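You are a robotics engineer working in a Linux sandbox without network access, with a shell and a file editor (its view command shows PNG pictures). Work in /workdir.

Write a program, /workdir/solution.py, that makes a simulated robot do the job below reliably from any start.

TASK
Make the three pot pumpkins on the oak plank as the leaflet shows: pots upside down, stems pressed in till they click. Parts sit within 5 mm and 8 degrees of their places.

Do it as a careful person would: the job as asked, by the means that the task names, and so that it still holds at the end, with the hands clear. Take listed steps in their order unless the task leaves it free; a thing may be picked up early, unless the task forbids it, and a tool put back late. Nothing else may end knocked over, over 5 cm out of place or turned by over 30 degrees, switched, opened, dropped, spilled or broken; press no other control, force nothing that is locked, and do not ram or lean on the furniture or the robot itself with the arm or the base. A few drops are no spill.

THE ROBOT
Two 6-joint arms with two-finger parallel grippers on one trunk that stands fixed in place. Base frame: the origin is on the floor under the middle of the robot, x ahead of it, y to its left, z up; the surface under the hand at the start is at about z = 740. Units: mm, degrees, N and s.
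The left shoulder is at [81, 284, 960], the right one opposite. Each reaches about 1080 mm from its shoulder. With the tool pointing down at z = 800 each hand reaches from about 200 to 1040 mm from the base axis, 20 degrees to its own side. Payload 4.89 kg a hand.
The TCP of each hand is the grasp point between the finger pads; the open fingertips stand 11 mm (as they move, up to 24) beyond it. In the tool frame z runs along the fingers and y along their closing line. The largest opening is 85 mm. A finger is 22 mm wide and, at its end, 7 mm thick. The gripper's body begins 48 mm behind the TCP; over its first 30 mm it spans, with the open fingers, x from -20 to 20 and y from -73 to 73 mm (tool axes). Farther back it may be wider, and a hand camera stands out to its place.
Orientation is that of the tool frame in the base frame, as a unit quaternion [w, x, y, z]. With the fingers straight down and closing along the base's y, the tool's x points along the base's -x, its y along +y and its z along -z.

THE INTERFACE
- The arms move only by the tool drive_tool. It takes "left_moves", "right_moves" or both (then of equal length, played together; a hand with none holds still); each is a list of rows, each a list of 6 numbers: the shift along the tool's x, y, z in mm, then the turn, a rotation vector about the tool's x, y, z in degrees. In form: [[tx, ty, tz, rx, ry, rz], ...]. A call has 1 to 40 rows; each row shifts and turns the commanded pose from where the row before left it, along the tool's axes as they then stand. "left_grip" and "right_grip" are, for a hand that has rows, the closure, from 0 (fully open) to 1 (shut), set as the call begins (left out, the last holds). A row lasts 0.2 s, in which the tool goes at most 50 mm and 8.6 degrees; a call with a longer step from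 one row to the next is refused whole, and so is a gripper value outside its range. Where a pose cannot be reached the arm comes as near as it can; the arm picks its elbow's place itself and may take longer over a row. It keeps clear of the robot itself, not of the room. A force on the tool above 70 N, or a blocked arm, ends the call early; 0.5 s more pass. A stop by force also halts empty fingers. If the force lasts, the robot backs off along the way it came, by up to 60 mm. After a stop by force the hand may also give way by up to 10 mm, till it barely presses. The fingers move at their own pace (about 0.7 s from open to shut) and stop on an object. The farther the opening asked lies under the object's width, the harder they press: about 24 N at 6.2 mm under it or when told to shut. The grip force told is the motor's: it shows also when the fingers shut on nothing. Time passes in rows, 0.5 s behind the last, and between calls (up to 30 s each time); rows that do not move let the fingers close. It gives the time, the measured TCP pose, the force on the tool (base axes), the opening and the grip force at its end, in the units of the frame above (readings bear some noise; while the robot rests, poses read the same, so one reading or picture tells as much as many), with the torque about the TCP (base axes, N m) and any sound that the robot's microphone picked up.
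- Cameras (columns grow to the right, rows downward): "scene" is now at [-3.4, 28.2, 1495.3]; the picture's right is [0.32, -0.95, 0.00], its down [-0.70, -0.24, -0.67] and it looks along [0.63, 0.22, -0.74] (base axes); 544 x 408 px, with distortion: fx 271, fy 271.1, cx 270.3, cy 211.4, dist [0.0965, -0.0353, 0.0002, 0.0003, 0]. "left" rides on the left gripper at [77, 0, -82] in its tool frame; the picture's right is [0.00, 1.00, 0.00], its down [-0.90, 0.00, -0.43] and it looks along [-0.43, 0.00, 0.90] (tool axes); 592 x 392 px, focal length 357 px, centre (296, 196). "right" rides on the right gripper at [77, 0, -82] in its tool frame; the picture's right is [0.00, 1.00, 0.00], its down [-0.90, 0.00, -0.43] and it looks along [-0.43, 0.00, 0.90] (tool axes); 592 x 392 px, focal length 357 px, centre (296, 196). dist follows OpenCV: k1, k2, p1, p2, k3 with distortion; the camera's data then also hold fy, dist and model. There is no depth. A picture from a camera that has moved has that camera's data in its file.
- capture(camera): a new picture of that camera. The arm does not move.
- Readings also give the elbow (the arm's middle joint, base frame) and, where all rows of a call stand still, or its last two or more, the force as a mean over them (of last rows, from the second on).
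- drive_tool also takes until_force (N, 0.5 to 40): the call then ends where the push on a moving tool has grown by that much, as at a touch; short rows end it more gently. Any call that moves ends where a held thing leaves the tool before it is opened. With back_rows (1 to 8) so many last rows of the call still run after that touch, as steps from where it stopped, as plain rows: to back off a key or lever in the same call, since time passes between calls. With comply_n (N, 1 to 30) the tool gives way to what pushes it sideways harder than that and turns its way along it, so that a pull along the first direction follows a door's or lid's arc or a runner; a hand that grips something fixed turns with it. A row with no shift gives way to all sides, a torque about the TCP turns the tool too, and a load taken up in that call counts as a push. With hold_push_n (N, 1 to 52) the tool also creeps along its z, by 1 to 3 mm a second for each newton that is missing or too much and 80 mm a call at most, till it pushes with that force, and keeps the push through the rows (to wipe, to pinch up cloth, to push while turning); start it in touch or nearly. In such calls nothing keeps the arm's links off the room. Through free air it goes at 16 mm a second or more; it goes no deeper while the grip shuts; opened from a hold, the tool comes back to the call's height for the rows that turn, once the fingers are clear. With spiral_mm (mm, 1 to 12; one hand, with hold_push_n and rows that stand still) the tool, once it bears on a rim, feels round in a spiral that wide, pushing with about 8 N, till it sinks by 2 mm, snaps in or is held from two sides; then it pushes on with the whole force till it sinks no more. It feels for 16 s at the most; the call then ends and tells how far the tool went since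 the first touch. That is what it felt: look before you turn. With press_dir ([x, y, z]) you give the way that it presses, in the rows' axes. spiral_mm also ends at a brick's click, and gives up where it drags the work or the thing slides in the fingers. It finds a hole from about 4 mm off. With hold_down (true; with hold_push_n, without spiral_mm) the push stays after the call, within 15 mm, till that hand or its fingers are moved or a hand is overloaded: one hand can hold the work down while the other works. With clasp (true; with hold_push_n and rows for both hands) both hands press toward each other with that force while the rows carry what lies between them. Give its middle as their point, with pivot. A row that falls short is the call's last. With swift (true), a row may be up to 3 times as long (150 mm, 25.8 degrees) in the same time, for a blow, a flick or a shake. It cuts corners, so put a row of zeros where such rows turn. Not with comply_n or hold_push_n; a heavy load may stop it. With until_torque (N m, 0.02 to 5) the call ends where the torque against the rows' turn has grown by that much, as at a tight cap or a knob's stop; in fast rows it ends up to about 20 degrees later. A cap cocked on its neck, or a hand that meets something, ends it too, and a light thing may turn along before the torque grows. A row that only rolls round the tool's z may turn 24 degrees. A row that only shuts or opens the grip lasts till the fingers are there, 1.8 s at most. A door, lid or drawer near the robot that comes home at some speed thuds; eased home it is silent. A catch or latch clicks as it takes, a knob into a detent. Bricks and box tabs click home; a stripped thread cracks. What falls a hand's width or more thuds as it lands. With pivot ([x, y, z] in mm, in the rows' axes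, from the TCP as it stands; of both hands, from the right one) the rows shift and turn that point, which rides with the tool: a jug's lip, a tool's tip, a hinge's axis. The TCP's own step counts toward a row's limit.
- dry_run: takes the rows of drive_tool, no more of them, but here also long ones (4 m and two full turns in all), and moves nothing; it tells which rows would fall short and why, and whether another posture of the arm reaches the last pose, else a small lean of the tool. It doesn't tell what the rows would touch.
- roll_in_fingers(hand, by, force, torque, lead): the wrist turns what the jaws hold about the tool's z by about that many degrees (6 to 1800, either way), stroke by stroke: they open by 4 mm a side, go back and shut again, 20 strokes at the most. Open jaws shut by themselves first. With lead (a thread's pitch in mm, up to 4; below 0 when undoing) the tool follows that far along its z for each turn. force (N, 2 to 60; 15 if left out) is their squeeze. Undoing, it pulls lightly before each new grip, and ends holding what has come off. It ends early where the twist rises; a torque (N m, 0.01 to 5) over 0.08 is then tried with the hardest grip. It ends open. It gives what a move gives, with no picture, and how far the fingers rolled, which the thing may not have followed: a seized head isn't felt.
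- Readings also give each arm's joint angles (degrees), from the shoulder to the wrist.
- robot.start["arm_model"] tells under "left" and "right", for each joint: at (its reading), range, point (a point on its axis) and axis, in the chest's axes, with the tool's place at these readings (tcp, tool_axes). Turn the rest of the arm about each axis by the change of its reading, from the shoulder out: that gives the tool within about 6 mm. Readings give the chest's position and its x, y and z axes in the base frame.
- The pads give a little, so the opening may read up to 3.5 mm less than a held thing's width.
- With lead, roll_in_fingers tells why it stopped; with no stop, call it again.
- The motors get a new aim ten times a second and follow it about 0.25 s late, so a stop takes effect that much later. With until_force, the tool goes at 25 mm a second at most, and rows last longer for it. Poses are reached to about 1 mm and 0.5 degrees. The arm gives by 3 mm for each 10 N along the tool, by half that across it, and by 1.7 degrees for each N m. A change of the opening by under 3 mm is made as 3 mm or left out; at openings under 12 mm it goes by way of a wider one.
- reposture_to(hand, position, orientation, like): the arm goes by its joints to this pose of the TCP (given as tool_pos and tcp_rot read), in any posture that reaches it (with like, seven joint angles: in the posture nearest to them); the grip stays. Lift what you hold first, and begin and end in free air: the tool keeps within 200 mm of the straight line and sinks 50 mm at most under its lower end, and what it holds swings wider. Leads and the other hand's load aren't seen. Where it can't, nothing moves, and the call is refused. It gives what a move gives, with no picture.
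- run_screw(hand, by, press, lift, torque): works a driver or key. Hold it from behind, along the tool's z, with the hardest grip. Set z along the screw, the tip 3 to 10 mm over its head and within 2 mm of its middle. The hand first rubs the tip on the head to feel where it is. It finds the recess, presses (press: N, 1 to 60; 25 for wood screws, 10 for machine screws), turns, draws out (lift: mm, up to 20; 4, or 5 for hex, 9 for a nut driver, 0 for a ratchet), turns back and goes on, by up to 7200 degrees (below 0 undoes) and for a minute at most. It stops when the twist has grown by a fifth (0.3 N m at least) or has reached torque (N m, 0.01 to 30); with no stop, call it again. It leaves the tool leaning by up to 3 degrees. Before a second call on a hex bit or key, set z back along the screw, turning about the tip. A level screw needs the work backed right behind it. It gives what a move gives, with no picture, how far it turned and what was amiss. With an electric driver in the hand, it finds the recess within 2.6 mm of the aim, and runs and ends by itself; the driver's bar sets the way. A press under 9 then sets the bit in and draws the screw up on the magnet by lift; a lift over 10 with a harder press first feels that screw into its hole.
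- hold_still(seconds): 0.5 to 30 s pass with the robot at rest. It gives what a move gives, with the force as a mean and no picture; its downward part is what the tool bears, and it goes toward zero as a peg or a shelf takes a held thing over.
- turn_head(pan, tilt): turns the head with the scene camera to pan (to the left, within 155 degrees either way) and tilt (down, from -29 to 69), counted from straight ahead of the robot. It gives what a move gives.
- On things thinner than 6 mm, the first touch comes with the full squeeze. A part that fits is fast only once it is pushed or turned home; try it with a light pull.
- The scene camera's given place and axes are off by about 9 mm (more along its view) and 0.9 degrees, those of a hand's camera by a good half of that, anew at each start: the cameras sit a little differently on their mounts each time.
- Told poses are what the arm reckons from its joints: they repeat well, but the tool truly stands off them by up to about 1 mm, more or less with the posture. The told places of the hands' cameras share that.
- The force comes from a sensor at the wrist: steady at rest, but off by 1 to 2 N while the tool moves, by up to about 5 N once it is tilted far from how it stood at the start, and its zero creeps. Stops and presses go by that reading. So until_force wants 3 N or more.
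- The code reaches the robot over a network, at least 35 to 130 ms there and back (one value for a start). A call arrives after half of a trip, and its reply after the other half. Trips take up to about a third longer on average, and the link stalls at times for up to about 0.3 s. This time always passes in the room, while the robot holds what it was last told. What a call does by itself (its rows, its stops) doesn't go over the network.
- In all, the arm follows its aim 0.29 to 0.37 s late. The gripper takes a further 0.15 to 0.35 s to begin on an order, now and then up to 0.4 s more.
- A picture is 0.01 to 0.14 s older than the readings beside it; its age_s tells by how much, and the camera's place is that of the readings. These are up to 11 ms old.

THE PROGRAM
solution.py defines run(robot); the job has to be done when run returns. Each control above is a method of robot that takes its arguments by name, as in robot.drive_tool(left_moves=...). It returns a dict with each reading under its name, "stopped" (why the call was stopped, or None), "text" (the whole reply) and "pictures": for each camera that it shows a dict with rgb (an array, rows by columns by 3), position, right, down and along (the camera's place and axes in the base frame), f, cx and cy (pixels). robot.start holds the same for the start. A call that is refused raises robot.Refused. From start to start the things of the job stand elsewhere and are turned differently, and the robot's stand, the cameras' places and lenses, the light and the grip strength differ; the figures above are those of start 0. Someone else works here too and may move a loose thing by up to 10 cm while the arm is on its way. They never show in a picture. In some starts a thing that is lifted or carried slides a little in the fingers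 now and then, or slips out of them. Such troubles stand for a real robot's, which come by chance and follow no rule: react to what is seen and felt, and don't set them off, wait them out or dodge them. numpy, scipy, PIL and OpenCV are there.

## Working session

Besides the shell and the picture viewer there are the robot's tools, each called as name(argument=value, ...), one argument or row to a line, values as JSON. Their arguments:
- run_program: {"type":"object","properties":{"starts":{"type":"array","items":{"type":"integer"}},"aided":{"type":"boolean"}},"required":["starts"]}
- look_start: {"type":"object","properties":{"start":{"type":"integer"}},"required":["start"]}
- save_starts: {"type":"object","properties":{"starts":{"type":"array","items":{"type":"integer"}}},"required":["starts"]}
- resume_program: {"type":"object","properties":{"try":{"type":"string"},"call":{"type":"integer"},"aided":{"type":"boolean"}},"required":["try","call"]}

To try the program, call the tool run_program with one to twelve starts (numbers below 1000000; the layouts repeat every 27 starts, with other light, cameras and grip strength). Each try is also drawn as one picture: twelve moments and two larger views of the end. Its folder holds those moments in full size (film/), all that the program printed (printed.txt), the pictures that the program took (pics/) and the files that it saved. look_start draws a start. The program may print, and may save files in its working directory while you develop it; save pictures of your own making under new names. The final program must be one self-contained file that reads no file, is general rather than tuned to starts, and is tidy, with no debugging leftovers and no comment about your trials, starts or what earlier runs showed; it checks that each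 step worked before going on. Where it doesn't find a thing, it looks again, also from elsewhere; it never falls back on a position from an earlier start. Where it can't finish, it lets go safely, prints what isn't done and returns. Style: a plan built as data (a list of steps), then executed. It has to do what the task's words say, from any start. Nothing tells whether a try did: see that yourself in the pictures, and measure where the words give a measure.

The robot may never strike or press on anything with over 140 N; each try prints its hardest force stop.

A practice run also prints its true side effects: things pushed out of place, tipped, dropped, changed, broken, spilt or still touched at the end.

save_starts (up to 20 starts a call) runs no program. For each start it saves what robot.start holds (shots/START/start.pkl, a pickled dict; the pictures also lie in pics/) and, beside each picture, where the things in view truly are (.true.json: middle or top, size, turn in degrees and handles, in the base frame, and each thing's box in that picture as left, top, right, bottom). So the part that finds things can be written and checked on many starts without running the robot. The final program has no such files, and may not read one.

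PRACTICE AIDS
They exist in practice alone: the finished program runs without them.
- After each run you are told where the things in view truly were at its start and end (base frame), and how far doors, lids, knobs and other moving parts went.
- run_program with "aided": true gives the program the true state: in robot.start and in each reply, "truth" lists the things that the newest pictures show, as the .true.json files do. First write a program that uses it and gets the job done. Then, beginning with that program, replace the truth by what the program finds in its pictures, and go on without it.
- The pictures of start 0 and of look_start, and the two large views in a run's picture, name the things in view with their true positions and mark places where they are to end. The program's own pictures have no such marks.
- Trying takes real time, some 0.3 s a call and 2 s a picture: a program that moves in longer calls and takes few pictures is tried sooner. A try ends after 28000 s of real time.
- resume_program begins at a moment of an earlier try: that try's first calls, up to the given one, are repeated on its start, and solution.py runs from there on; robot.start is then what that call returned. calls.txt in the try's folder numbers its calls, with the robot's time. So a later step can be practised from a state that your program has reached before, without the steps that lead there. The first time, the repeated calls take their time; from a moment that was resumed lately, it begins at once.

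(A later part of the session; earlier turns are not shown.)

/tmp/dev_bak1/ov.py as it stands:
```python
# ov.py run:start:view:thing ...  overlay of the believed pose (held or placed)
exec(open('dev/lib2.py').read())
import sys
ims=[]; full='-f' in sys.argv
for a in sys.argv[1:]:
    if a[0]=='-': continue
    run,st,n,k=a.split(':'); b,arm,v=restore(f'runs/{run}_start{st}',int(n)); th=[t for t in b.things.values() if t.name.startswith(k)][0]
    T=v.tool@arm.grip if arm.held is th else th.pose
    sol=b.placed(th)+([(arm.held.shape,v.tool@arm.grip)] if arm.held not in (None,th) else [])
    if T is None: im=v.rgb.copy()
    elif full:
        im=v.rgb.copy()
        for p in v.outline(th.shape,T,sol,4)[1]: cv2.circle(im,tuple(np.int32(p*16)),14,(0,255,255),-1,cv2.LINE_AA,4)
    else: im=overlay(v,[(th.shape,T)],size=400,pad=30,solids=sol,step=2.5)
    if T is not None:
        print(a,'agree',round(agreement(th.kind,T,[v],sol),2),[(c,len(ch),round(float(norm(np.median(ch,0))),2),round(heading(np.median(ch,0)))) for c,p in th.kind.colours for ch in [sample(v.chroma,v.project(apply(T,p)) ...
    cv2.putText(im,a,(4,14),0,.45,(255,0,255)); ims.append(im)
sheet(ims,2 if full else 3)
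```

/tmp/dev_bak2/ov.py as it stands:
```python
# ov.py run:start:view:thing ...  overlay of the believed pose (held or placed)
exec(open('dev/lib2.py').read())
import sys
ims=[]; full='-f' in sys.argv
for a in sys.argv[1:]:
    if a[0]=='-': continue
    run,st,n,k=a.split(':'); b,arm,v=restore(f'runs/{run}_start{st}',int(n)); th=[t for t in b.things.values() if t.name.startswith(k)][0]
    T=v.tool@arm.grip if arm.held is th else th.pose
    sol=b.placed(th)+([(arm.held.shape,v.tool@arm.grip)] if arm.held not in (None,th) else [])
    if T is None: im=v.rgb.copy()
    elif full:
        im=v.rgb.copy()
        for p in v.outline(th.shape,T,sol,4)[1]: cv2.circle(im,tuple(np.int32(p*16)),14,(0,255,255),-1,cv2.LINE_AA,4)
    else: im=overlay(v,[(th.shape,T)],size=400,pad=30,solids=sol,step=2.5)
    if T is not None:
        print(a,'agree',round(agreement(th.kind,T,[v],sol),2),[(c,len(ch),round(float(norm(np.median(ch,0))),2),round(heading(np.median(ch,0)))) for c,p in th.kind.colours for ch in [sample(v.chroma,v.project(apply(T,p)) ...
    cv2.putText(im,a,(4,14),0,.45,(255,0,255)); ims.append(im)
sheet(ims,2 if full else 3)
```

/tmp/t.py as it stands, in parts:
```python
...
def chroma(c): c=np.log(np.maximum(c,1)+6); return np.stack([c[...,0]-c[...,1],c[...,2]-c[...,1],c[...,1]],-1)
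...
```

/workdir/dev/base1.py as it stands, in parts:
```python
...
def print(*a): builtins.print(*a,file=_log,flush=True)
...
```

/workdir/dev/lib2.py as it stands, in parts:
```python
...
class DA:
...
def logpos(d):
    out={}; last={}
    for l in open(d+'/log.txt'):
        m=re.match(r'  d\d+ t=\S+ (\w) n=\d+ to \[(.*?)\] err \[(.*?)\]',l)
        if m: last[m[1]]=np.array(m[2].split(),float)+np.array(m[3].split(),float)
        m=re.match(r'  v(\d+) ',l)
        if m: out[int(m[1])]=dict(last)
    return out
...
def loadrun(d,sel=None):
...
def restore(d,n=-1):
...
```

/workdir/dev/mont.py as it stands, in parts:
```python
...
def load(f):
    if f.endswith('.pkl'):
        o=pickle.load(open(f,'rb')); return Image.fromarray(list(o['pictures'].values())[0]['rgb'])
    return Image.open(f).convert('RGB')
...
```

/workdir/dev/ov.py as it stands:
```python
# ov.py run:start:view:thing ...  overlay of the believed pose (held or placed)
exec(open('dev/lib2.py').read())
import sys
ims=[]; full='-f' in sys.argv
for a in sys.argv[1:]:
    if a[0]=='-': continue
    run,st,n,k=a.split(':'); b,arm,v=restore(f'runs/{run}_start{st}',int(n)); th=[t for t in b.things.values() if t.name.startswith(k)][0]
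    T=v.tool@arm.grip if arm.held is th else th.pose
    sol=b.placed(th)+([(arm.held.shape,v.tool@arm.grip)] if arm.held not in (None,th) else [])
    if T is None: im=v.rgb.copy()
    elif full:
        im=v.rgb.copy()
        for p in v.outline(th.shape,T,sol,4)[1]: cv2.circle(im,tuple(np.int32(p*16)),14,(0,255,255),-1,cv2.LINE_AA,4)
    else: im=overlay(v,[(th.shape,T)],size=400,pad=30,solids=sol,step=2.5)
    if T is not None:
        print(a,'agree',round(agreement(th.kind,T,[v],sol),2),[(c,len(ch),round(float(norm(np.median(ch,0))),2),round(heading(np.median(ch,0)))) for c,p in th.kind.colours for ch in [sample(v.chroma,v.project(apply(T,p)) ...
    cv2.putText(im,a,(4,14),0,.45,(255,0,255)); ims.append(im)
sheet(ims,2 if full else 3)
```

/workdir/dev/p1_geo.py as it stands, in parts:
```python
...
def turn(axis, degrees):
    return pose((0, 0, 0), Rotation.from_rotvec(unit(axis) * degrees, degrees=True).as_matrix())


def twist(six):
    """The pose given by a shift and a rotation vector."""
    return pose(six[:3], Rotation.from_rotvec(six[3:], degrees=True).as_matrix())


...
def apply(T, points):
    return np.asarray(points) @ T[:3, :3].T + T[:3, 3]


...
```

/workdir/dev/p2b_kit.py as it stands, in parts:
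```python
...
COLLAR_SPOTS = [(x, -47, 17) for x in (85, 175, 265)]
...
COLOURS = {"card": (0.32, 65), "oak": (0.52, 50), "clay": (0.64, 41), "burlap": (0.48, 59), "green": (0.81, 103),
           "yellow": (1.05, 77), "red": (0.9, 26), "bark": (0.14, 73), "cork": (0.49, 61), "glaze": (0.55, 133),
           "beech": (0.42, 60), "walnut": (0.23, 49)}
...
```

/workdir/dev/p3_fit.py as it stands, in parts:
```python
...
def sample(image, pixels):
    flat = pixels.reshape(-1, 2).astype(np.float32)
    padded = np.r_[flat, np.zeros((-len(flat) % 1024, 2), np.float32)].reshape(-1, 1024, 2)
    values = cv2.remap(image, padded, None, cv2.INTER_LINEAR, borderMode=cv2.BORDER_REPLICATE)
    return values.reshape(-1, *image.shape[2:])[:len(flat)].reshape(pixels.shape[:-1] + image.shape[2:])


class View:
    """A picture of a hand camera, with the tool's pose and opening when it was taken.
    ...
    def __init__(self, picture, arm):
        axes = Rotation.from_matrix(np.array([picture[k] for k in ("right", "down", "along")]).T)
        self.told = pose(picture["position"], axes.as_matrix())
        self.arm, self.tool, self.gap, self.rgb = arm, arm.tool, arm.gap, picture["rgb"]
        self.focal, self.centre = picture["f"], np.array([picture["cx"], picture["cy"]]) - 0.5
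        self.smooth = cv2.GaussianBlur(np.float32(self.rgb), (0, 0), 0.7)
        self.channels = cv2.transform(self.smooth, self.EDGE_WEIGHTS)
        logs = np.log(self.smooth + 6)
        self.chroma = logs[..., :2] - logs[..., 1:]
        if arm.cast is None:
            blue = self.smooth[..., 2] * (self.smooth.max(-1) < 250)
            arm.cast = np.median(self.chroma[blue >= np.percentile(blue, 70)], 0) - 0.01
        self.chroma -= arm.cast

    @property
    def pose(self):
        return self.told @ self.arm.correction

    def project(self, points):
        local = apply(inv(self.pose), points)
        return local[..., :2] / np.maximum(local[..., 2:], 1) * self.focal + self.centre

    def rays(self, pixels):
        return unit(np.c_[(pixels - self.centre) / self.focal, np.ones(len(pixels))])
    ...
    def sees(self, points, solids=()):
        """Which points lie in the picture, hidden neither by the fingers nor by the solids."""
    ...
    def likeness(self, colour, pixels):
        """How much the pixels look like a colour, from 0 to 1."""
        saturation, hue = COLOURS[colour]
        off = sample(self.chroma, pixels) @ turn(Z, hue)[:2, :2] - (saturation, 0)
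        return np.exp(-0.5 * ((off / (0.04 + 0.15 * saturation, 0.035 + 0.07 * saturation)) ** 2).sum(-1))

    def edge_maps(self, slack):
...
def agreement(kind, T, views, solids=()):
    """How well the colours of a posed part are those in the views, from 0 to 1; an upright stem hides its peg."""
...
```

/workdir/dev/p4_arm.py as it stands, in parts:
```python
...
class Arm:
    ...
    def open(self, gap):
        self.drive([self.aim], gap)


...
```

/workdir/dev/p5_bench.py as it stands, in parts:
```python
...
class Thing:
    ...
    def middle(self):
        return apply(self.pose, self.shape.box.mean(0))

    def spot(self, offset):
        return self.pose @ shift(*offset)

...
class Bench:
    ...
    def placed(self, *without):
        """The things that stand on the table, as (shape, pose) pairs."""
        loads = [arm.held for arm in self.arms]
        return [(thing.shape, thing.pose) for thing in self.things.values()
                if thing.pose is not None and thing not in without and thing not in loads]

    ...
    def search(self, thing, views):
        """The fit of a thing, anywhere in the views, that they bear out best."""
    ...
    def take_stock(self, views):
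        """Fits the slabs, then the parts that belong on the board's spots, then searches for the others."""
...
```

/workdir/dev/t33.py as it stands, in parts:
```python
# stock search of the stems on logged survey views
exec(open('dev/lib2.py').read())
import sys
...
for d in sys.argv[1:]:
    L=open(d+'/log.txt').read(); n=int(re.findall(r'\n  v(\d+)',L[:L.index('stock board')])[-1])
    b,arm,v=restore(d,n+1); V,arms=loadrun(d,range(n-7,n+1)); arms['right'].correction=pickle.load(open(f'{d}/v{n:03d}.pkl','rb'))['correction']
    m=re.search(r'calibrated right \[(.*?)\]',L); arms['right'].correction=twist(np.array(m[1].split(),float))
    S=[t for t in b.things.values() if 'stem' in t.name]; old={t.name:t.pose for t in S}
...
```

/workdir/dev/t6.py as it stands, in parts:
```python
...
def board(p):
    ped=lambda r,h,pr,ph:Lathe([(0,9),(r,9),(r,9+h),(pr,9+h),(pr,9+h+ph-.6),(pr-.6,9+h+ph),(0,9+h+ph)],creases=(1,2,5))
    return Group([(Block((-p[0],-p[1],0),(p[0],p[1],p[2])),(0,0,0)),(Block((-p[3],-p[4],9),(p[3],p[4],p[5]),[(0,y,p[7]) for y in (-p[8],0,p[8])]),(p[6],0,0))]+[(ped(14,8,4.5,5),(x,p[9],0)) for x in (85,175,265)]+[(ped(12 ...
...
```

View /workdir/pics/a.png

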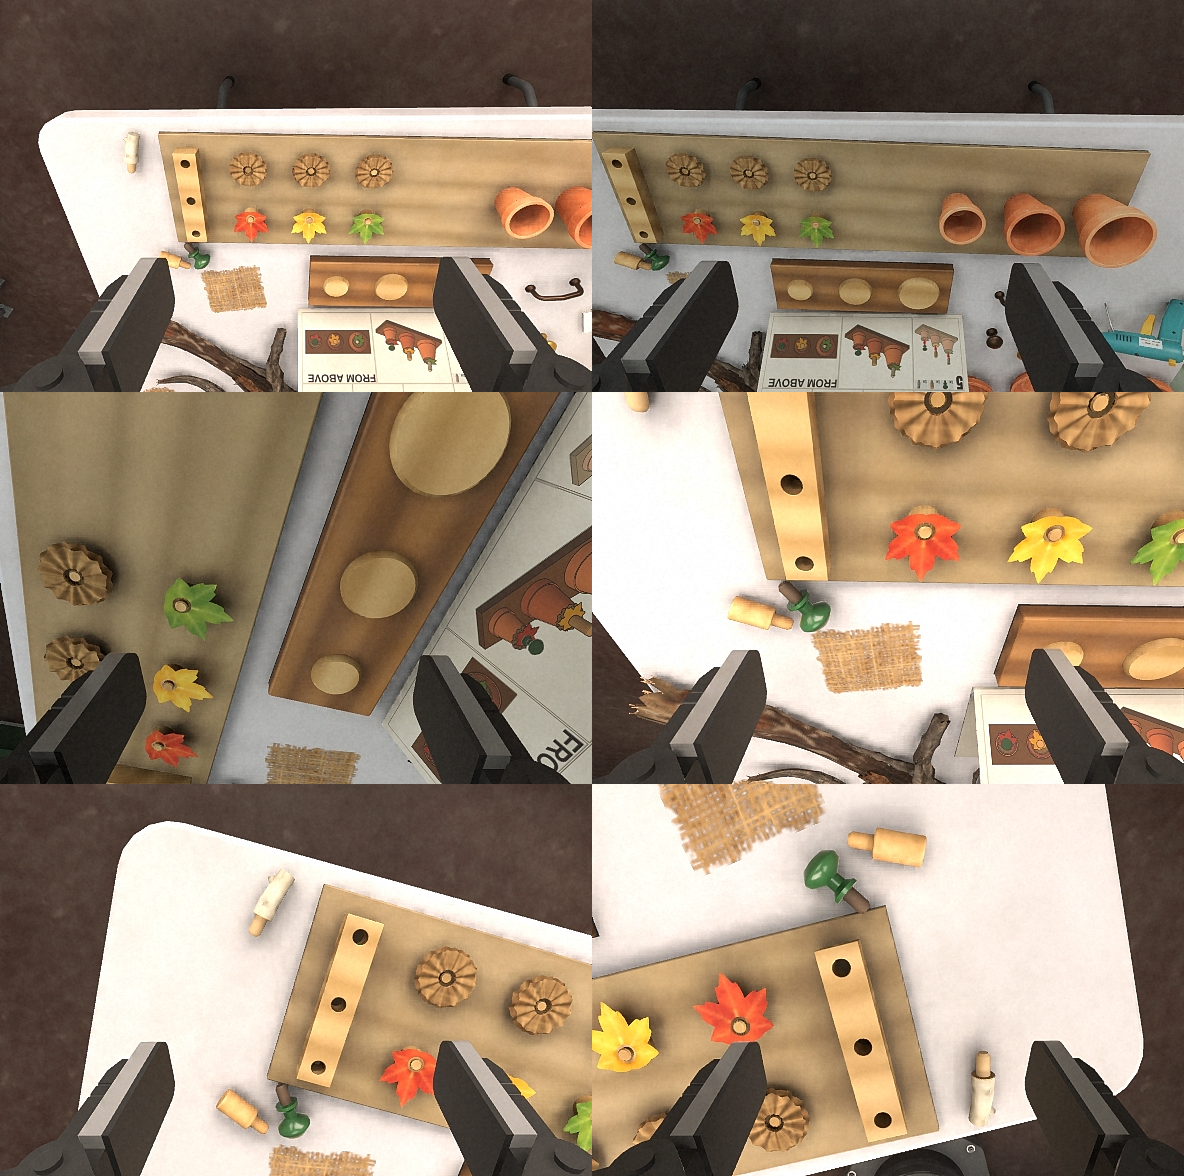

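save_starts(
  starts=[1000,1001,1002,1003,1004,1005,1006,1007,1008,1009,1010,1011,1012,1013,1014,1015,1016,1017,1018,1019],
)

```text
shots/1000: start.pkl, pics/000_scene.true.json, pics/000_right.true.json, pics/000_left.true.json
shots/1001: start.pkl, pics/000_scene.true.json, pics/000_right.true.json, pics/000_left.true.json
shots/1002: start.pkl, pics/000_scene.true.json, pics/000_right.true.json, pics/000_left.true.json
shots/1003: start.pkl, pics/000_scene.true.json, pics/000_right.true.json, pics/000_left.true.json
shots/1004: start.pkl, pics/000_scene.true.json, pics/000_right.true.json, pics/000_left.true.json
shots/1005: start.pkl, pics/000_scene.true.json, pics/000_right.true.json, pics/000_left.true.json
shots/1006: start.pkl, pics/000_scene.true.json, pics/000_right.true.json, pics/000_left.true.json
shots/1007: start.pkl, pics/000_scene.true.json, pics/000_right.true.json, pics/000_left.true.json
shots/1008: start.pkl, pics/000_scene.true.json, pics/000_right.true.json, pics/000_left.true.json
shots/1009: start.pkl, pics/000_scene.true.json, pics/000_right.true.json, pics/000_left.true.json
shots/1010: start.pkl, pics/000_scene.true.json, pics/000_right.true.json, pics/000_left.true.json
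shots/1011: start.pkl, pics/000_scene.true.json, pics/000_right.true.json, pics/000_left.true.json
shots/1012: start.pkl, pics/000_scene.true.json, pics/000_right.true.json, pics/000_left.true.json
shots/1013: start.pkl, pics/000_scene.true.json, pics/000_right.true.json, pics/000_left.true.json
shots/1014: start.pkl, pics/000_scene.true.json, pics/000_right.true.json, pics/000_left.true.json
shots/1015: start.pkl, pics/000_scene.true.json, pics/000_right.true.json, pics/000_left.true.json
shots/1016: start.pkl, pics/000_scene.true.json, pics/000_right.true.json, pics/000_left.true.json
shots/1017: start.pkl, pics/000_scene.true.json, pics/000_right.true.json, pics/000_left.true.json
shots/1018: start.pkl, pics/000_scene.true.json, pics/000_right.true.json, pics/000_left.true.json
shots/1019: start.pkl, pics/000_scene.true.json, pics/000_right.true.json, pics/000_left.true.json
```

save_starts(
  starts=[1020,1021,1022,1023,1024,1025,1026,1027,1028,1029,1030,1031,1032,1033,1034,1035,1036,1037,1038,1039],
)

```text
shots/1020: start.pkl, pics/000_scene.true.json, pics/000_right.true.json, pics/000_left.true.json
shots/1021: start.pkl, pics/000_scene.true.json, pics/000_right.true.json, pics/000_left.true.json
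shots/1022: start.pkl, pics/000_scene.true.json, pics/000_right.true.json, pics/000_left.true.json
shots/1023: start.pkl, pics/000_scene.true.json, pics/000_right.true.json, pics/000_left.true.json
shots/1024: start.pkl, pics/000_scene.true.json, pics/000_right.true.json, pics/000_left.true.json
shots/1025: start.pkl, pics/000_scene.true.json, pics/000_right.true.json, pics/000_left.true.json
shots/1026: start.pkl, pics/000_scene.true.json, pics/000_right.true.json, pics/000_left.true.json
shots/1027: start.pkl, pics/000_scene.true.json, pics/000_right.true.json, pics/000_left.true.json
shots/1028: start.pkl, pics/000_scene.true.json, pics/000_right.true.json, pics/000_left.true.json
shots/1029: start.pkl, pics/000_scene.true.json, pics/000_right.true.json, pics/000_left.true.json
shots/1030: start.pkl, pics/000_scene.true.json, pics/000_right.true.json, pics/000_left.true.json
shots/1031: start.pkl, pics/000_scene.true.json, pics/000_right.true.json, pics/000_left.true.json
shots/1032: start.pkl, pics/000_scene.true.json, pics/000_right.true.json, pics/000_left.true.json
shots/1033: start.pkl, pics/000_scene.true.json, pics/000_right.true.json, pics/000_left.true.json
shots/1034: start.pkl, pics/000_scene.true.json, pics/000_right.true.json, pics/000_left.true.json
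shots/1035: start.pkl, pics/000_scene.true.json, pics/000_right.true.json, pics/000_left.true.json
shots/1036: start.pkl, pics/000_scene.true.json, pics/000_right.true.json, pics/000_left.true.json
shots/1037: start.pkl, pics/000_scene.true.json, pics/000_right.true.json, pics/000_left.true.json
shots/1038: start.pkl, pics/000_scene.true.json, pics/000_right.true.json, pics/000_left.true.json
shots/1039: start.pkl, pics/000_scene.true.json, pics/000_right.true.json, pics/000_left.true.json
```

save_starts(
  starts=[1040,1041,1042,1043,1044,1045,1046,1047,1048,1049,1050,1051,1052,1053,1054,1055,1056,1057,1058,1059],
)

```text
shots/1040: start.pkl, pics/000_scene.true.json, pics/000_right.true.json, pics/000_left.true.json
shots/1041: start.pkl, pics/000_scene.true.json, pics/000_right.true.json, pics/000_left.true.json
shots/1042: start.pkl, pics/000_scene.true.json, pics/000_right.true.json, pics/000_left.true.json
shots/1043: start.pkl, pics/000_scene.true.json, pics/000_right.true.json, pics/000_left.true.json
shots/1044: start.pkl, pics/000_scene.true.json, pics/000_right.true.json, pics/000_left.true.json
shots/1045: start.pkl, pics/000_scene.true.json, pics/000_right.true.json, pics/000_left.true.json
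shots/1046: start.pkl, pics/000_scene.true.json, pics/000_right.true.json, pics/000_left.true.json
shots/1047: start.pkl, pics/000_scene.true.json, pics/000_right.true.json, pics/000_left.true.json
shots/1048: start.pkl, pics/000_scene.true.json, pics/000_right.true.json, pics/000_left.true.json
shots/1049: start.pkl, pics/000_scene.true.json, pics/000_right.true.json, pics/000_left.true.json
shots/1050: start.pkl, pics/000_scene.true.json, pics/000_right.true.json, pics/000_left.true.json
shots/1051: start.pkl, pics/000_scene.true.json, pics/000_right.true.json, pics/000_left.true.json
shots/1052: start.pkl, pics/000_scene.true.json, pics/000_right.true.json, pics/000_left.true.json
shots/1053: start.pkl, pics/000_scene.true.json, pics/000_right.true.json, pics/000_left.true.json
shots/1054: start.pkl, pics/000_scene.true.json, pics/000_right.true.json, pics/000_left.true.json
shots/1055: start.pkl, pics/000_scene.true.json, pics/000_right.true.json, pics/000_left.true.json
shots/1056: start.pkl, pics/000_scene.true.json, pics/000_right.true.json, pics/000_left.true.json
shots/1057: start.pkl, pics/000_scene.true.json, pics/000_right.true.json, pics/000_left.true.json
shots/1058: start.pkl, pics/000_scene.true.json, pics/000_right.true.json, pics/000_left.true.json
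shots/1059: start.pkl, pics/000_scene.true.json, pics/000_right.true.json, pics/000_left.true.json
```

```bash
cd /workdir && export OMP_NUM_THREADS=1 && cat > dev/t34.py <<'EOF'
# colour cast estimators over all first pictures
import pickle,glob,numpy as np,cv2
def prep(rgb):
    s=cv2.GaussianBlur(np.float32(rgb),(0,0),.7); l=np.log(s+6); return s,l[...,:2]-l[...,1:]
def old(s,c):
    b=s[...,2]*(s.max(-1)<250); return np.median(c[b>=np.percentile(b,70)],0)-.01
def new(s,c):
    pale=(s.max(-1)<248)&(s.min(-1)>90)&(abs(c).max(-1)<.15)
    b=s[...,2][pale]; return np.median(c[pale][b>=np.median(b)],0)-.01, pale.mean()
rows=[]
for d in sorted(glob.glob('runs/01[05789]_*')):
    for n in (0,1):
        o=pickle.load(open(f'{d}/v{n:03d}.pkl','rb')); s,c=prep(o['picture']['rgb']); rows.append((d[5:]+o['arm'][0],old(s,c),*new(s,c),np.percentile(s[...,1],90),(s.max(-1)>250).mean()))
for d in sorted(glob.glob('shots/*')):
    P=pickle.load(open(d+'/start.pkl','rb'))['pictures']
    for h in ('left','right'):
        s,c=prep(P[h]['rgb']); rows.append((d+h[0],old(s,c),*new(s,c),np.percentile(s[...,1],90),(s.max(-1)>250).mean()))
np.set_printoptions(precision=3,suppress=True)
for grp in ('0','s'):
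    R=[r for r in rows if r[0][0]==grp]; print(grp,len(R))
    N=np.array([r[2] for r in R]); print(' new range',N.min(0),N.max(0),N.std(0),'min share',min(r[3] for r in R))
    print(' bright pct',np.percentile([r[4] for r in R],[0,5,25,50,75,95,100]).round(),'clipped',np.percentile([r[5] for r in R],[50,75,90,95,100]))
    for r in sorted(R,key=lambda r:-abs(r[1]-r[2]).max())[:8]: print('  ',r[0],r[1],r[2],round(r[3],3),round(r[4]),round(r[5],2))
    print('  most clipped',[(r[0],round(r[5],2)) for r in sorted(R,key=lambda r:-r[5])[:8]]); print('  darkest',[(r[0],round(r[4])) for r in sorted(R,key=lambda r:r[4])[:8]])
EOF
python3 dev/t34.py
```

```text
0 114
 new range [-0.057 -0.068] [0.137 0.1  ] [0.035 0.032] min share 0.01889134031991175
 bright pct [162. 184. 196. 210. 224. 239. 249.] clipped [0.006 0.048 0.08  0.108 0.174]
   019_start94r [0.173 0.289] [0.056 0.033] 0.123 248 0.17
   010_start40l [0.05  0.083] [0.024 0.013] 0.16 249 0.17
   017_start67l [0.153 0.06 ] [0.137 0.05 ] 0.019 199 0.03
   015_start55r [-0.016  0.027] [-0.023  0.02 ] 0.219 220 0.03
   019_start95r [0.068 0.036] [0.062 0.034] 0.249 226 0.06
   018_start86r [0.06 0.01] [0.053 0.005] 0.267 188 0.0
   015_start59r [ 0.034 -0.01 ] [ 0.029 -0.016] 0.216 229 0.07
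   015_start55l [0.023 0.038] [0.017 0.033] 0.265 198 0.02
  most clipped [('010_start40l', np.float64(0.17)), ('019_start94r', np.float64(0.17)), ('010_start40l', np.float64(0.17)), ('010_start49l', np.float64(0.11)), ('015_start57r', np.float64(0.11)), ('015_start60r', np.float64(0.11)), ('019_start87r', np.float64(0.11)), ('010_start27l', np.float64(0.11))]
  darkest [('017_start73l', 162), ('018_start77l', 166), ('019_start94l', 172), ('015_start58r', 179), ('018_start76l', 182), ('017_start71l', 184), ('018_start85r', 184), ('017_start74r', 185)]
s 174
 new range [-0.067 -0.075] [0.107 0.116] [0.032 0.033] min share 0.0017408990623276337
 bright pct [154. 174. 192. 203. 216. 235. 252.] clipped [0.003 0.017 0.055 0.105 0.298]
   shots/8l [0.136 0.325] [0.005 0.036] 0.107 154 0.0
   shots/18l [0.14 0.26] [ 0.025 -0.007] 0.122 225 0.11
   shots/26l [0.175 0.28 ] [0.04  0.015] 0.051 252 0.17
   shots/1034l [0.176 0.293] [0.057 0.029] 0.127 210 0.05
   shots/1058l [0.159 0.27 ] [0.025 0.019] 0.068 248 0.12
   shots/1058r [0.187 0.12 ] [0.046 0.026] 0.048 243 0.13
   shots/1r [0.127 0.091] [0.011 0.015] 0.053 242 0.1
   shots/1047r [0.096 0.141] [0.048 0.039] 0.132 245 0.3
  most clipped [('shots/1047r', np.float64(0.3)), ('shots/26l', np.float64(0.17)), ('shots/5l', np.float64(0.15)), ('shots/1010l', np.float64(0.15)), ('shots/1058r', np.float64(0.13)), ('shots/1058l', np.float64(0.12)), ('shots/1059r', np.float64(0.11)), ('shots/9l', np.float64(0.11))]
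  darkest [('shots/8l', 154), ('shots/1033r', 159), ('shots/24l', 159), ('shots/1040r', 161), ('shots/1046r', 167), ('shots/6l', 167), ('shots/1037r', 170), ('shots/1022r', 171)]
```

```bash
cd /workdir && export OMP_NUM_THREADS=1 && python3 - <<'EOF'
def sub(f, a, b):
    s = open(f).read(); assert s.count(a) == 1, (f, a, s.count(a)); open(f, 'w').write(s.replace(a, b))
sub('dev/p3_fit.py', '''            blue = self.smooth[..., 2] * (self.smooth.max(-1) < 250)
            arm.cast = np.median(self.chroma[blue >= np.percentile(blue, 70)], 0) - 0.01
''', '''            pale = (self.smooth.max(-1) < 248) & (abs(self.chroma) < (0.22, 0.18)).all(-1)
            blue = self.smooth[..., 2] * pale
            arm.cast = np.median(self.chroma[blue >= np.percentile(blue, 93)], 0) - 0.01
''')
sub('dev/t34.py', '''    pale=(s.max(-1)<248)&(s.min(-1)>90)&(abs(c).max(-1)<.15)
    b=s[...,2][pale]; return np.median(c[pale][b>=np.median(b)],0)-.01, pale.mean()''','''    pale=(s.max(-1)<248)&(abs(c)<(.22,.18)).all(-1)
    b=s[...,2]*pale; return np.median(c[b>=np.percentile(b,93)],0)-.01, (b>90).mean()''')
EOF
python3 dev/t34.py | grep -v "darkest\|most"; cat > dev/t35.py <<'EOF'
# colours of the parts in logged survey views, with a fresh cast
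exec(open('dev/lib2.py').read())
import sys
def note(*a): pass
def castof(d,h):
    for f in sorted(glob.glob(d+'/v*.pkl')):
        o=pickle.load(open(f,'rb'))
        if o['arm']==h: a=DA(h); a.tool=np.eye(4); View(o['picture'],a); return a.cast
for d in sys.argv[1:]:
    L=open(d+'/log.txt').read(); n=int(re.findall(r'\n  v(\d+)',L[:L.index('stock board')])[-1])
    b,arm,v=restore(d,n+1); V,arms=loadrun(d,range(2,n+1))
    for h in arms: arms[h].correction=twist(np.array(re.search(r'calibrated %s \[(.*?)\]'%h,L)[1].split(),float))
    V=list(V.values())
    for t in b.things.values():
        if t.kind.grasps: t.pose=None
    b.take_stock.__func__; b.find=lambda t: print('MISSING',t.name)
    out=[]
    def note_fit(w,t,r): out.append(f"{t.name[:3]}{t.name.split()[-1][0]} {r.merit:.2f}/{r.edges:.2f}")
    b.take_stock(V); print(d,' '.join(out),flush=True)
    for t in b.things.values():
        if 'stem' in t.name and t.pose is not None:
            print('  ',t.name,t.middle.round(1),[round(agreement(t.kind,t.pose,[v]),2) for v in V[-8:]])
EOF
python3 dev/t35.py runs/019_start94
```

```text
0 114
 new range [-0.058 -0.064] [0.147 0.115] [0.035 0.033] min share 0.12560328185328185
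 bright pct [162. 184. 196. 210. 224. 239. 249.] clipped [0.006 0.048 0.08  0.108 0.174]
   019_start94r [0.173 0.289] [0.056 0.033] 0.126 248 0.17
   010_start40l [0.05  0.083] [0.024 0.012] 0.164 249 0.17
   010_start52l [0.063 0.046] [0.07  0.115] 0.377 204 0.01
   010_start48l [-0.006  0.002] [0.    0.056] 0.389 203 0.0
   018_start75l [0.066 0.005] [0.067 0.055] 0.454 193 0.0
   019_start93l [-0.01   0.001] [-0.006  0.049] 0.366 204 0.0
   017_start65l [-0.028 -0.069] [-0.025 -0.028] 0.408 213 0.0
   017_start70l [ 0.008 -0.008] [0.011 0.023] 0.504 189 0.0
s 174
 new range [-0.068 -0.075] [0.173 0.129] [0.033 0.036] min share 0.049490657749586324
 bright pct [154. 174. 192. 203. 216. 235. 252.] clipped [0.003 0.017 0.055 0.105 0.298]
   shots/8l [0.136 0.325] [0.007 0.04 ] 0.108 154 0.0
   shots/18l [0.14 0.26] [ 0.024 -0.007] 0.124 225 0.11
   shots/1034l [0.176 0.293] [0.057 0.029] 0.129 210 0.05
   shots/26l [0.175 0.28 ] [0.046 0.026] 0.053 252 0.17
   shots/1058l [0.159 0.27 ] [0.024 0.026] 0.069 248 0.12
   shots/1058r [0.187 0.12 ] [0.049 0.04 ] 0.049 243 0.13
   shots/1r [0.127 0.091] [0.011 0.029] 0.054 242 0.1
   shots/1047r [0.096 0.141] [0.048 0.039] 0.139 245 0.3
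MISSING cork stem
runs/019_start94 boab 0.57/0.59 plap 0.53/0.61 larp 0.46/0.73 midp 0.52/0.73 litp 0.49/0.71 firc 0.55/0.57 secc 0.53/0.55 thic 0.56/0.57 grel 0.59/0.67 yell 0.52/0.70 redl 0.48/0.68 birs 0.41/0.52 cors 0.44/0.66 knos 0.64/0.70
   birch stem [ 688.8 -169.9  750.5] [0.7, 0.0, 0.63, 0.5, 0.65, 0.8, 0.46, 0.0]
   knob stem [ 870.4 -104.7  755.7] [0.0, 0.0, 0.85, 0.88, 0.83, 0.81, 0.8, 0.0]
```

```bash
cd /workdir && export OMP_NUM_THREADS=1 && python3 - <<'EOF'
def sub(f, a, b):
    s = open(f).read(); assert s.count(a) == 1, (f, a, s.count(a)); open(f, 'w').write(s.replace(a, b))
sub('dev/p3_fit.py', '''            pale = (self.smooth.max(-1) < 248) & (abs(self.chroma) < (0.22, 0.18)).all(-1)
            blue = self.smooth[..., 2] * pale
            arm.cast = np.median(self.chroma[blue >= np.percentile(blue, 93)], 0) - 0.01
''', '''            pale = ((self.smooth > 100) & (self.smooth < 248)).all(-1) & (abs(self.chroma) < (0.22, 0.18)).all(-1)
            arm.cast = np.median(self.chroma[pale], 0) - 0.01
''')
sub('dev/t34.py', '''    pale=(s.max(-1)<248)&(abs(c)<(.22,.18)).all(-1)
    b=s[...,2]*pale; return np.median(c[b>=np.percentile(b,93)],0)-.01, (b>90).mean()''','''    pale=((s>100)&(s<248)).all(-1)&(abs(c)<(.22,.18)).all(-1)
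    return np.median(c[pale],0)-.01, pale.mean()''')
s=open('dev/t34.py').read()+"    print('  mean diff',np.median([r[2]-r[1] for r in R],0))\n"; open('dev/t34.py','w').write(s)
EOF
python3 dev/t34.py | grep -v "darkest\|most" | head -12; cat > /tmp/c.py <<'EOF'
exec(open('dev/t35.py').read().split('for d in sys.argv')[0])
np.set_printoptions(precision=2,suppress=True,linewidth=200)
for d,name in (('runs/019_start94','cork stem'),('runs/019_start94','birch stem'),('runs/019_start90','cork stem'),('runs/019_start90','birch stem')):
    L=open(d+'/log.txt').read(); n=int(re.findall(r'\n  v(\d+)',L[:L.index('stock board')])[-1])
    b,arm,v=restore(d,n+1); V,arms=loadrun(d,range(n-7,n+1))
    arms['right'].correction=twist(np.array(re.search(r'calibrated right \[(.*?)\]',L)[1].split(),float)); V=list(V.values()); t=b.things[name]
    T=t.pose if t.pose is not None else b.search(t,V).pose
    print(d,name)
    for v in V:
        row=[]
        for c,p in t.kind.colours:
            p=apply(T,p); px=v.project(p)[v.sees(p,[])]
            if len(px): row.append(f"{c} rgb {np.median(sample(v.smooth,px),0).round()} ch {np.median(sample(v.chroma,px),0)} want {COLOURS[c][0]*turn(Z,COLOURS[c][1])[:2,0]} like {v.likeness(c,px).mean():.2f}")
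        if row: print('  ',' | '.join(row))
EOF
python3 /tmp/c.py
```

```text
0 114
 new range [-0.054 -0.068] [0.151 0.103] [0.036 0.032] min share 0.12372448979591837
 bright pct [162. 184. 196. 210. 224. 239. 249.] clipped [0.006 0.048 0.08  0.108 0.174]
   019_start94r [0.173 0.289] [0.058 0.038] 0.124 248 0.17
   010_start40l [0.05  0.083] [0.026 0.017] 0.161 249 0.17
   015_start55r [-0.016  0.027] [-0.021  0.023] 0.219 220 0.03
   015_start59r [ 0.034 -0.01 ] [ 0.03  -0.014] 0.217 229 0.07
   018_start82r [ 0.028 -0.011] [ 0.024 -0.014] 0.236 208 0.01
   010_start52l [0.063 0.046] [0.064 0.049] 0.373 204 0.01
   019_start98r [-0.028 -0.023] [-0.026 -0.02 ] 0.373 235 0.05
   019_start97r [-0.014  0.006] [-0.013  0.009] 0.395 213 0.0
  mean diff [0.    0.001]
runs/019_start94 cork stem
   beech rgb [182. 135.  81.] ch [0.23 0.45] want [0.21 0.36] like 0.72 | cork rgb [169. 121.  75.] ch [0.26 0.42] want [0.24 0.43] like 0.90
   beech rgb [157. 116.  72.] ch [0.23 0.41] want [0.21 0.36] like 0.88 | cork rgb [166. 120.  74.] ch [0.25 0.42] want [0.24 0.43] like 0.94
   beech rgb [133. 105.  77.] ch [0.2  0.36] want [0.21 0.36] like 0.79 | cork rgb [180. 128.  79.] ch [0.26 0.41] want [0.24 0.43] like 0.90
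   beech rgb [161. 125.  89.] ch [0.15 0.28] want [0.21 0.36] like 0.69 | cork rgb [178. 132.  82.] ch [0.24 0.41] want [0.24 0.43] like 0.92
   cork rgb [183. 132.  81.] ch [0.25 0.43] want [0.24 0.43] like 0.96
   beech rgb [170. 124.  76.] ch [0.24 0.43] want [0.21 0.36] like 0.78 | cork rgb [172. 121.  75.] ch [0.27 0.42] want [0.24 0.43] like 0.90
   beech rgb [183. 149. 105.] ch [0.14 0.29] want [0.21 0.36] like 0.58 | cork rgb [198. 146.  95.] ch [0.23 0.4 ] want [0.24 0.43] like 0.85
   beech rgb [164. 118.  71.] ch [0.25 0.45] want [0.21 0.36] like 0.67 | cork rgb [160. 114.  70.] ch [0.25 0.42] want [0.24 0.43] like 0.95
runs/019_start94 birch stem
   beech rgb [236. 191. 134.] ch [0.15 0.3 ] want [0.21 0.36] like 0.70 | bark rgb [252. 230. 195.] ch [0.03 0.13] want [0.04 0.13] like 0.68
   beech rgb [251. 205. 144.] ch [0.14 0.3 ] want [0.21 0.36] like 0.62
   beech rgb [252. 209. 150.] ch [0.13 0.28] want [0.21 0.36] like 0.53 | bark rgb [254. 244. 210.] ch [-0.02  0.11] want [0.04 0.13] like 0.44
   beech rgb [239. 194. 139.] ch [0.14 0.28] want [0.21 0.36] like 0.58 | bark rgb [246. 224. 186.] ch [0.04 0.13] want [0.04 0.13] like 0.69
   beech rgb [213. 172. 118.] ch [0.15 0.32] want [0.21 0.36] like 0.77 | bark rgb [232. 208. 174.] ch [0.05 0.14] want [0.04 0.13] like 0.82
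   beech rgb [253. 216. 157.] ch [0.1  0.27] want [0.21 0.36] like 0.38 | bark rgb [254. 242. 204.] ch [-0.01  0.12] want [0.04 0.13] like 0.52
runs/019_start90 cork stem
   beech rgb [216. 165. 111.] ch [0.24 0.42] want [0.21 0.36] like 0.82 | cork rgb [200. 151.  98.] ch [0.24 0.45] want [0.24 0.43] like 0.94
   beech rgb [215. 165. 112.] ch [0.23 0.41] want [0.21 0.36] like 0.87 | cork rgb [204. 156. 103.] ch [0.24 0.43] want [0.24 0.43] like 0.95
   beech rgb [215. 166. 113.] ch [0.23 0.41] want [0.21 0.36] like 0.88 | cork rgb [214. 166. 111.] ch [0.23 0.43] want [0.24 0.43] like 0.96
   beech rgb [197. 149.  99.] ch [0.24 0.43] want [0.21 0.36] like 0.72 | cork rgb [190. 144.  93.] ch [0.25 0.46] want [0.24 0.43] like 0.93
   beech rgb [186. 140.  92.] ch [0.25 0.44] want [0.21 0.36] like 0.71 | cork rgb [186. 140.  90.] ch [0.25 0.46] want [0.24 0.43] like 0.91
   beech rgb [233. 180. 121.] ch [0.23 0.42] want [0.21 0.36] like 0.86 | cork rgb [209. 159. 105.] ch [0.24 0.44] want [0.24 0.43] like 0.99
   beech rgb [172. 127.  82.] ch [0.27 0.46] want [0.21 0.36] like 0.60 | cork rgb [163. 118.  75.] ch [0.27 0.47] want [0.24 0.43] like 0.85
runs/019_start90 birch stem
   beech rgb [213. 184. 151.] ch [0.12 0.23] want [0.21 0.36] like 0.32 | bark rgb [199. 185. 167.] ch [0.04 0.13] want [0.04 0.13] like 0.94
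   beech rgb [227. 204. 180.] ch [0.06 0.16] want [0.21 0.36] like 0.18 | bark rgb [207. 195. 179.] ch [0.04 0.12] want [0.04 0.13] like 0.91
   beech rgb [203. 170. 132.] ch [0.15 0.28] want [0.21 0.36] like 0.56 | bark rgb [205. 191. 175.] ch [0.04 0.12] want [0.04 0.13] like 0.94
   beech rgb [194. 162. 124.] ch [0.15 0.29] want [0.21 0.36] like 0.67 | bark rgb [186. 173. 157.] ch [0.04 0.13] want [0.04 0.13] like 0.91
   beech rgb [211. 194. 172.] ch [0.06 0.16] want [0.21 0.36] like 0.21 | bark rgb [180. 169. 152.] ch [0.04 0.14] want [0.04 0.13] like 0.93
   bark rgb [219. 205. 188.] ch [0.04 0.13] want [0.04 0.13] like 0.90
```

```bash
cd /workdir && export OMP_NUM_THREADS=1 && cat > /tmp/c2.py <<'EOF'
exec(open('dev/t35.py').read().split('for d in sys.argv')[0])
np.set_printoptions(precision=2,suppress=True,linewidth=200)
d='runs/019_start94'; L=open(d+'/log.txt').read(); n=17
b,arm,v=restore(d,n+1); V,arms=loadrun(d,range(10,18))
arms['right'].correction=twist(np.array(re.search(r'calibrated right \[(.*?)\]',L)[1].split(),float)); V=list(V.values())
b.things['third collar'].pose=b.board.spot(COLLAR_SPOTS[2])
for name in ('cork stem','birch stem','knob stem'):
    t=b.things[name]; t.pose=b.search(t,V).pose; print(name,t.middle)
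data={}
for t in b.things.values():
    if t.pose is None: continue
    for v in V:
        for c,p in t.kind.colours:
            p=apply(t.pose,p); px=v.project(p)[v.sees(p,b.placed(t))]
            if len(px): data.setdefault(c,[]).append(np.c_[sample(v.smooth,px),sample(v.chroma,px)])
for c,D in data.items():
    D=np.vstack(D); want=COLOURS[c][0]*turn(Z,COLOURS[c][1])[:2,0]; m=D[:,:3].max(1)
    print(c,want,' '.join(f"[{lo}: n{((m>=lo)&(m<hi)).sum()} {np.median(D[(m>=lo)&(m<hi),3:],0)}]" for lo,hi in ((0,180),(180,215),(215,235),(235,248),(248,253),(253,256)) if ((m>=lo)&(m<hi)).sum()>2))
EOF
python3 /tmp/c2.py
```

```text
cork stem [ 888.5  -144.43  751.  ]
birch stem [ 688.82 -169.93  750.51]
knob stem [ 870.4  -104.7   755.59]
card [0.14 0.29] [0: n15 [0.15 0.3 ]] [180: n43 [0.13 0.28]] [215: n11 [0.13 0.28]]
oak [0.33 0.4 ] [0: n17 [0.33 0.41]] [180: n33 [0.32 0.45]]
clay [0.48 0.42] [0: n57 [0.55 0.49]] [180: n34 [0.53 0.5 ]] [215: n12 [0.48 0.49]] [235: n17 [0.42 0.43]] [248: n17 [0.3  0.39]] [253: n6 [0.28 0.36]]
burlap [0.25 0.41] [0: n130 [0.26 0.43]] [180: n198 [0.23 0.41]] [215: n26 [0.22 0.39]] [235: n4 [0.21 0.37]]
green [-0.18  0.79] [0: n13 [-0.25  0.84]] [180: n31 [-0.15  0.79]]
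yellow [0.24 1.02] [248: n5 [0.14 1.  ]] [253: n59 [0.06 0.88]]
red [0.81 0.39] [180: n7 [1.01 0.29]] [215: n21 [0.92 0.32]] [235: n27 [0.82 0.4 ]] [248: n24 [0.77 0.44]] [253: n46 [0.66 0.48]]
beech [0.21 0.36] [180: n4 [0.16 0.32]] [215: n5 [0.23 0.4 ]] [235: n9 [0.15 0.3 ]] [248: n5 [0.18 0.4 ]] [253: n8 [0.13 0.4 ]]
bark [0.04 0.13] [180: n7 [0.06 0.16]] [215: n4 [0.05 0.14]] [235: n8 [0.04 0.14]] [248: n7 [0.02 0.12]] [253: n32 [-0.02  0.12]]
cork [0.24 0.43] [235: n3 [0.23 0.42]] [248: n4 [0.09 0.42]] [253: n50 [0.08 0.39]]
walnut [0.15 0.17] [0: n15 [0.16 0.18]]
glaze [-0.38  0.4 ] [0: n54 [-0.42  0.43]] [180: n4 [-0.21  0.23]]
```

```bash
cd /workdir && export OMP_NUM_THREADS=1 && python3 - <<'EOF'
def sub(f, a, b):
    s = open(f).read(); assert s.count(a) == 1, (f, a, s.count(a)); open(f, 'w').write(s.replace(a, b))
s=open('dev/p3_fit.py').read()
i=s.index("        self.smooth = cv2.GaussianBlur"); j=s.index("    @property\n    def pose")
s=s[:i]+'''        smooth = cv2.GaussianBlur(np.float32(self.rgb), (0, 0), 0.7)
        self.channels = cv2.transform(smooth, self.EDGE_WEIGHTS)
        logs = np.log(smooth + 6)
        chroma, clipped = logs[..., :2] - logs[..., 1:], smooth > 248
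        if arm.cast is None:
            pale = ((smooth > 100) & ~clipped).all(-1) & (abs(chroma) < (0.22, 0.18)).all(-1)
            arm.cast = np.median(chroma[pale], 0) - 0.01
        self.tints = np.dstack([chroma - arm.cast, clipped[..., 0]]).astype(np.float32)

'''+s[j:]
open('dev/p3_fit.py','w').write(s)
sub('dev/p3_fit.py', '''        """How much the pixels look like a colour, from 0 to 1."""
        saturation, hue = COLOURS[colour]
        off = sample(self.chroma, pixels) @ turn(Z, hue)[:2, :2] - (saturation, 0)
        return np.exp(-0.5 * ((off / (0.04 + 0.15 * saturation, 0.035 + 0.07 * saturation)) ** 2).sum(-1))
''', '''        """How much the pixels look like a colour, from 0 to 1; where red is clipped, some of it may be missing."""
        saturation, hue = COLOURS[colour]
        tints, axes = sample(self.tints, pixels), turn(Z, hue)[:2, :2]
        off = tints[..., :2] - saturation * axes[:, 0]
        off[..., 0] += np.clip(-off[..., 0], 0, 0.2 * tints[..., 2])
        return np.exp(-0.5 * ((off @ axes / (0.04 + 0.15 * saturation, 0.035 + 0.07 * saturation)) ** 2).sum(-1))
''')
EOF
grep -n "\.smooth\|\.chroma" dev/p*.py; sed -i 's/v\.chroma/v.tints[...,:2].copy()/g' dev/ov.py; (python3 dev/t35.py runs/019_start94 runs/019_start90 & python3 dev/t35.py runs/017_start67 runs/019_start87; wait) 2>&1 | cut -c1-260
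```

```text
runs/019_start94 boab 0.57/0.59 plap 0.54/0.61 larp 0.46/0.73 midp 0.52/0.73 litp 0.51/0.71 firc 0.55/0.57 secc 0.54/0.55 thic 0.56/0.57 grel 0.59/0.67 yell 0.59/0.70 redl 0.53/0.68 birs 0.45/0.51 cors 0.62/0.66 knos 0.64/0.70
runs/017_start67 boab 0.46/0.47 plap 0.41/0.45 larp 0.50/0.71 midp 0.51/0.70 litp 0.44/0.59 firc 0.45/0.47 secc 0.43/0.45 thic 0.51/0.52 grel 0.44/0.50 yell 0.43/0.48 redl 0.44/0.55 birs 0.44/0.49 cors 0.61/0.65 knos 0.59/0.65
   birch stem [ 688.8 -169.7  750.8] [0.79, 0.0, 0.74, 0.75, 0.69, 0.84, 0.75, 0.0]
   cork stem [ 888.5 -144.4  751. ] [0.91, 0.0, 0.89, 0.91, 0.88, 0.91, 0.77, 0.0]
   knob stem [ 870.4 -104.7  755.7] [0.0, 0.0, 0.85, 0.88, 0.84, 0.81, 0.8, 0.0]
runs/019_start90 boab 0.54/0.56 plap 0.51/0.55 larp 0.46/0.69 midp 0.51/0.70 litp 0.52/0.67 firc 0.51/0.51 secc 0.52/0.52 thic 0.53/0.54 grel 0.55/0.61 yell 0.62/0.68 redl 0.53/0.69 birs 0.45/0.54 cors 0.60/0.65 knos 0.58/0.68
   birch stem [ 764.7 -243.4  750.4] [0.54, 0.0, 0.68, 0.72, 0.78, 0.72, 0.91, 0.0]
   cork stem [ 704.  -266.5  750.5] [0.87, 0.0, 0.91, 0.91, 0.81, 0.79, 0.92, 0.7]
   knob stem [ 575.  -239.   752.2] [0.88, 0.0, 0.0, 0.64, 0.54, 0.86, 0.61, 0.95]
   birch stem [ 690.2 -170.6  750. ] [0.84, 0.0, 0.72, 0.81, 0.73, 0.85, 0.74, 0.7]
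   cork stem [ 890.  -144.5  750.5] [0.0, 0.0, 0.9, 0.89, 0.86, 0.92, 1.0, 0.0]
   knob stem [ 872.  -104.8  755.1] [0.7, 0.0, 0.83, 0.85, 0.85, 0.84, 0.81, 0.0]
runs/019_start87 boab 0.54/0.56 plap 0.55/0.59 larp 0.52/0.74 midp 0.55/0.74 litp 0.52/0.69 firc 0.52/0.53 secc 0.52/0.53 thic 0.54/0.56 grel 0.57/0.64 yell 0.65/0.72 redl 0.57/0.75 birs 0.50/0.55 cors 0.63/0.66 knos 0.59/0.66
   birch stem [ 752.8 -181.8  749.4] [0.93, 0.77, 0.75, 0.93, 0.87, 0.92, 0.67, 0.0]
   cork stem [ 739.4 -239.8  750.6] [0.91, 0.88, 0.9, 0.88, 0.93, 0.9, 0.89, 0.87]
   knob stem [ 677.1 -384.5  752.2] [0.64, 0.0, 0.78, 0.83, 0.78, 0.85, 0.88, 0.74]
```

```bash
cd /workdir && grep -n -B8 -A10 "found no free way" runs/019_start95/log.txt | cut -c1-220; grep -B3 -A12 "slipped" runs/019_start92/log.txt | grep -v "    try" | cut -c1-200 | head -40
```

```text
139-  d68 t=209.5 l n=1 to [734.8 510.7 782.4] err [-0.2 -0.1  0.5] F [2.3, -1.0, 3.0] gap 72.4 30.4 {'_grip': 1.0}  
140-  d69 t=211.2 l n=5 to [734.8 510.7 812.4] err [-0.5 -0.5  0.2] F [2.8, -1.0, -2.8] gap 72.4 30.8 {}  
141-  v26 call 70 real 839
142-hold large pot m=0.57 e=0.68 n=154 at [724.7 498.9 816.5] tilt 105 yaw -24 change [ 0.2 -0.  -0.2 -0.  -0.1 -0. ]
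143-plan large pot 51 8 [(0, 'L', 50, 0, 0.0, 5.1, 46), (126, 'L', 50, 0, 1.7, 5.1, 60)]
144-  d71 t=220.7 l n=32 to [836.5 227.1 842.8] err [  1.4   2.9 109.6] F [1.2, 3.7, -3.4] gap 72.4 30.6 {}  
145-  d72 t=221.6 l n=6 to [836.5 227.1 842.8] err [  2.8   3.4 103.3] F [0.5, 3.5, -2.7] gap 72.4 30.1 {}  
146-  d73 t=222.6 l n=5 to [836.5 227.1 842.8] err [  2.7   3.4 103.2] F [0.6, 3.4, -2.8] gap 72.4 30.7 {}  
147:mishap in hand: the left hand found no free way
148-plan large pot 51 5 [(0, 'L', 50, 0, 0.0, 5.1, 46), (123, 'L', 50, 0, 1.4, 5.1, 60)]
149-  d74 t=227.1 l n=11 to [736.1 218.5 834. ] err [-0.7  0.  -0.7] F [0.1, 3.6, -2.5] gap 72.4 30.4 {}  
150-  v27 call 75 real 869
151-hold large pot m=0.52 e=0.58 n=147 at [736.1 219.1 818.6] tilt 2 yaw -88 change [ 0.6 -0.2 -0.2 -0.1  2.1 -0.3]
152-confirm board m=0.44 e=0.68 n=71 at [774.5 164.3 754.8] tilt 0 yaw -88
153-  d76 t=228.5 l n=1 to [737.4 218.1 831.8] err [-0.3 -0.   0.7] F [-0.1, 3.2, -3.0] gap 72.4 30.3 {}  
154-  d77 t=231.5 l n=14 to [737.4 218.1 801.8] err [ 0.6 -0.8  5.6] F [0.5, 2.2, -1.1] gap 72.4 30.7 {'force': 4.5} stopped in row 12 (left hand): the force on the tool changed by as much as was asked; the  
155-lowered large pot 3.6 [0. 0. 0.]
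156-  d78 t=232.8 l n=1 to [737.4 218.1 807.4] err [ 0.7 -0.6  0.2] F [1.0, 3.3, -0.5] gap 85.3 0.0 {'_grip': 0.0}  
157-  d79 t=234.9 l n=7 to [705.1 184.5 836.6] err [0.1 0.1 0.6] F [0.8, 3.6, -1.7] gap 85.3 0.1 {}  
hold cork stem m=0.52 e=0.58 n=115 at [ 610.  -189.5  781.8] tilt 93 yaw -64 change [-0.5 -0.7 -0.8 -0.1  1.7  0.2]
plan cork stem 47 2 [(0, 'L', 46, np.float64(0.4), 0.0, 0.7, 49), (256, 'L', 46, np.float64(0.4), 1.4, 7.5, 42)]
  d438 t=1111.2 l n=27 to [775.5 121.2 902. ] err [ -83.9 -185.   -64.9] F [-1.2, -2.8, 0.8] gap 0.0 20.3 {} stopped in row 11 (left hand): the held thing left the tool; the commanded pose is now the 
mishap in hand: the cork stem slipped out of the fingers
mishap: the cork stem slipped out of the fingers
  d439 t=1115.6 l n=18 to [668.7 -24.9 980.6] err [ 0.1 -0.1  0.7] F [-0.2, -0.3, -0.1] gap 85.1 0.1 {'_grip': 0.0}  
  v143 call 440 real 1967
  d441 t=1120.0 l n=17 to [ 668.7 -144.   980.6] err [-1.   0.  -0.9] F [0.1, 0.4, 0.2] gap 85.1 0.1 {'_grip': 0.0}  
  v144 call 442 real 1972
```

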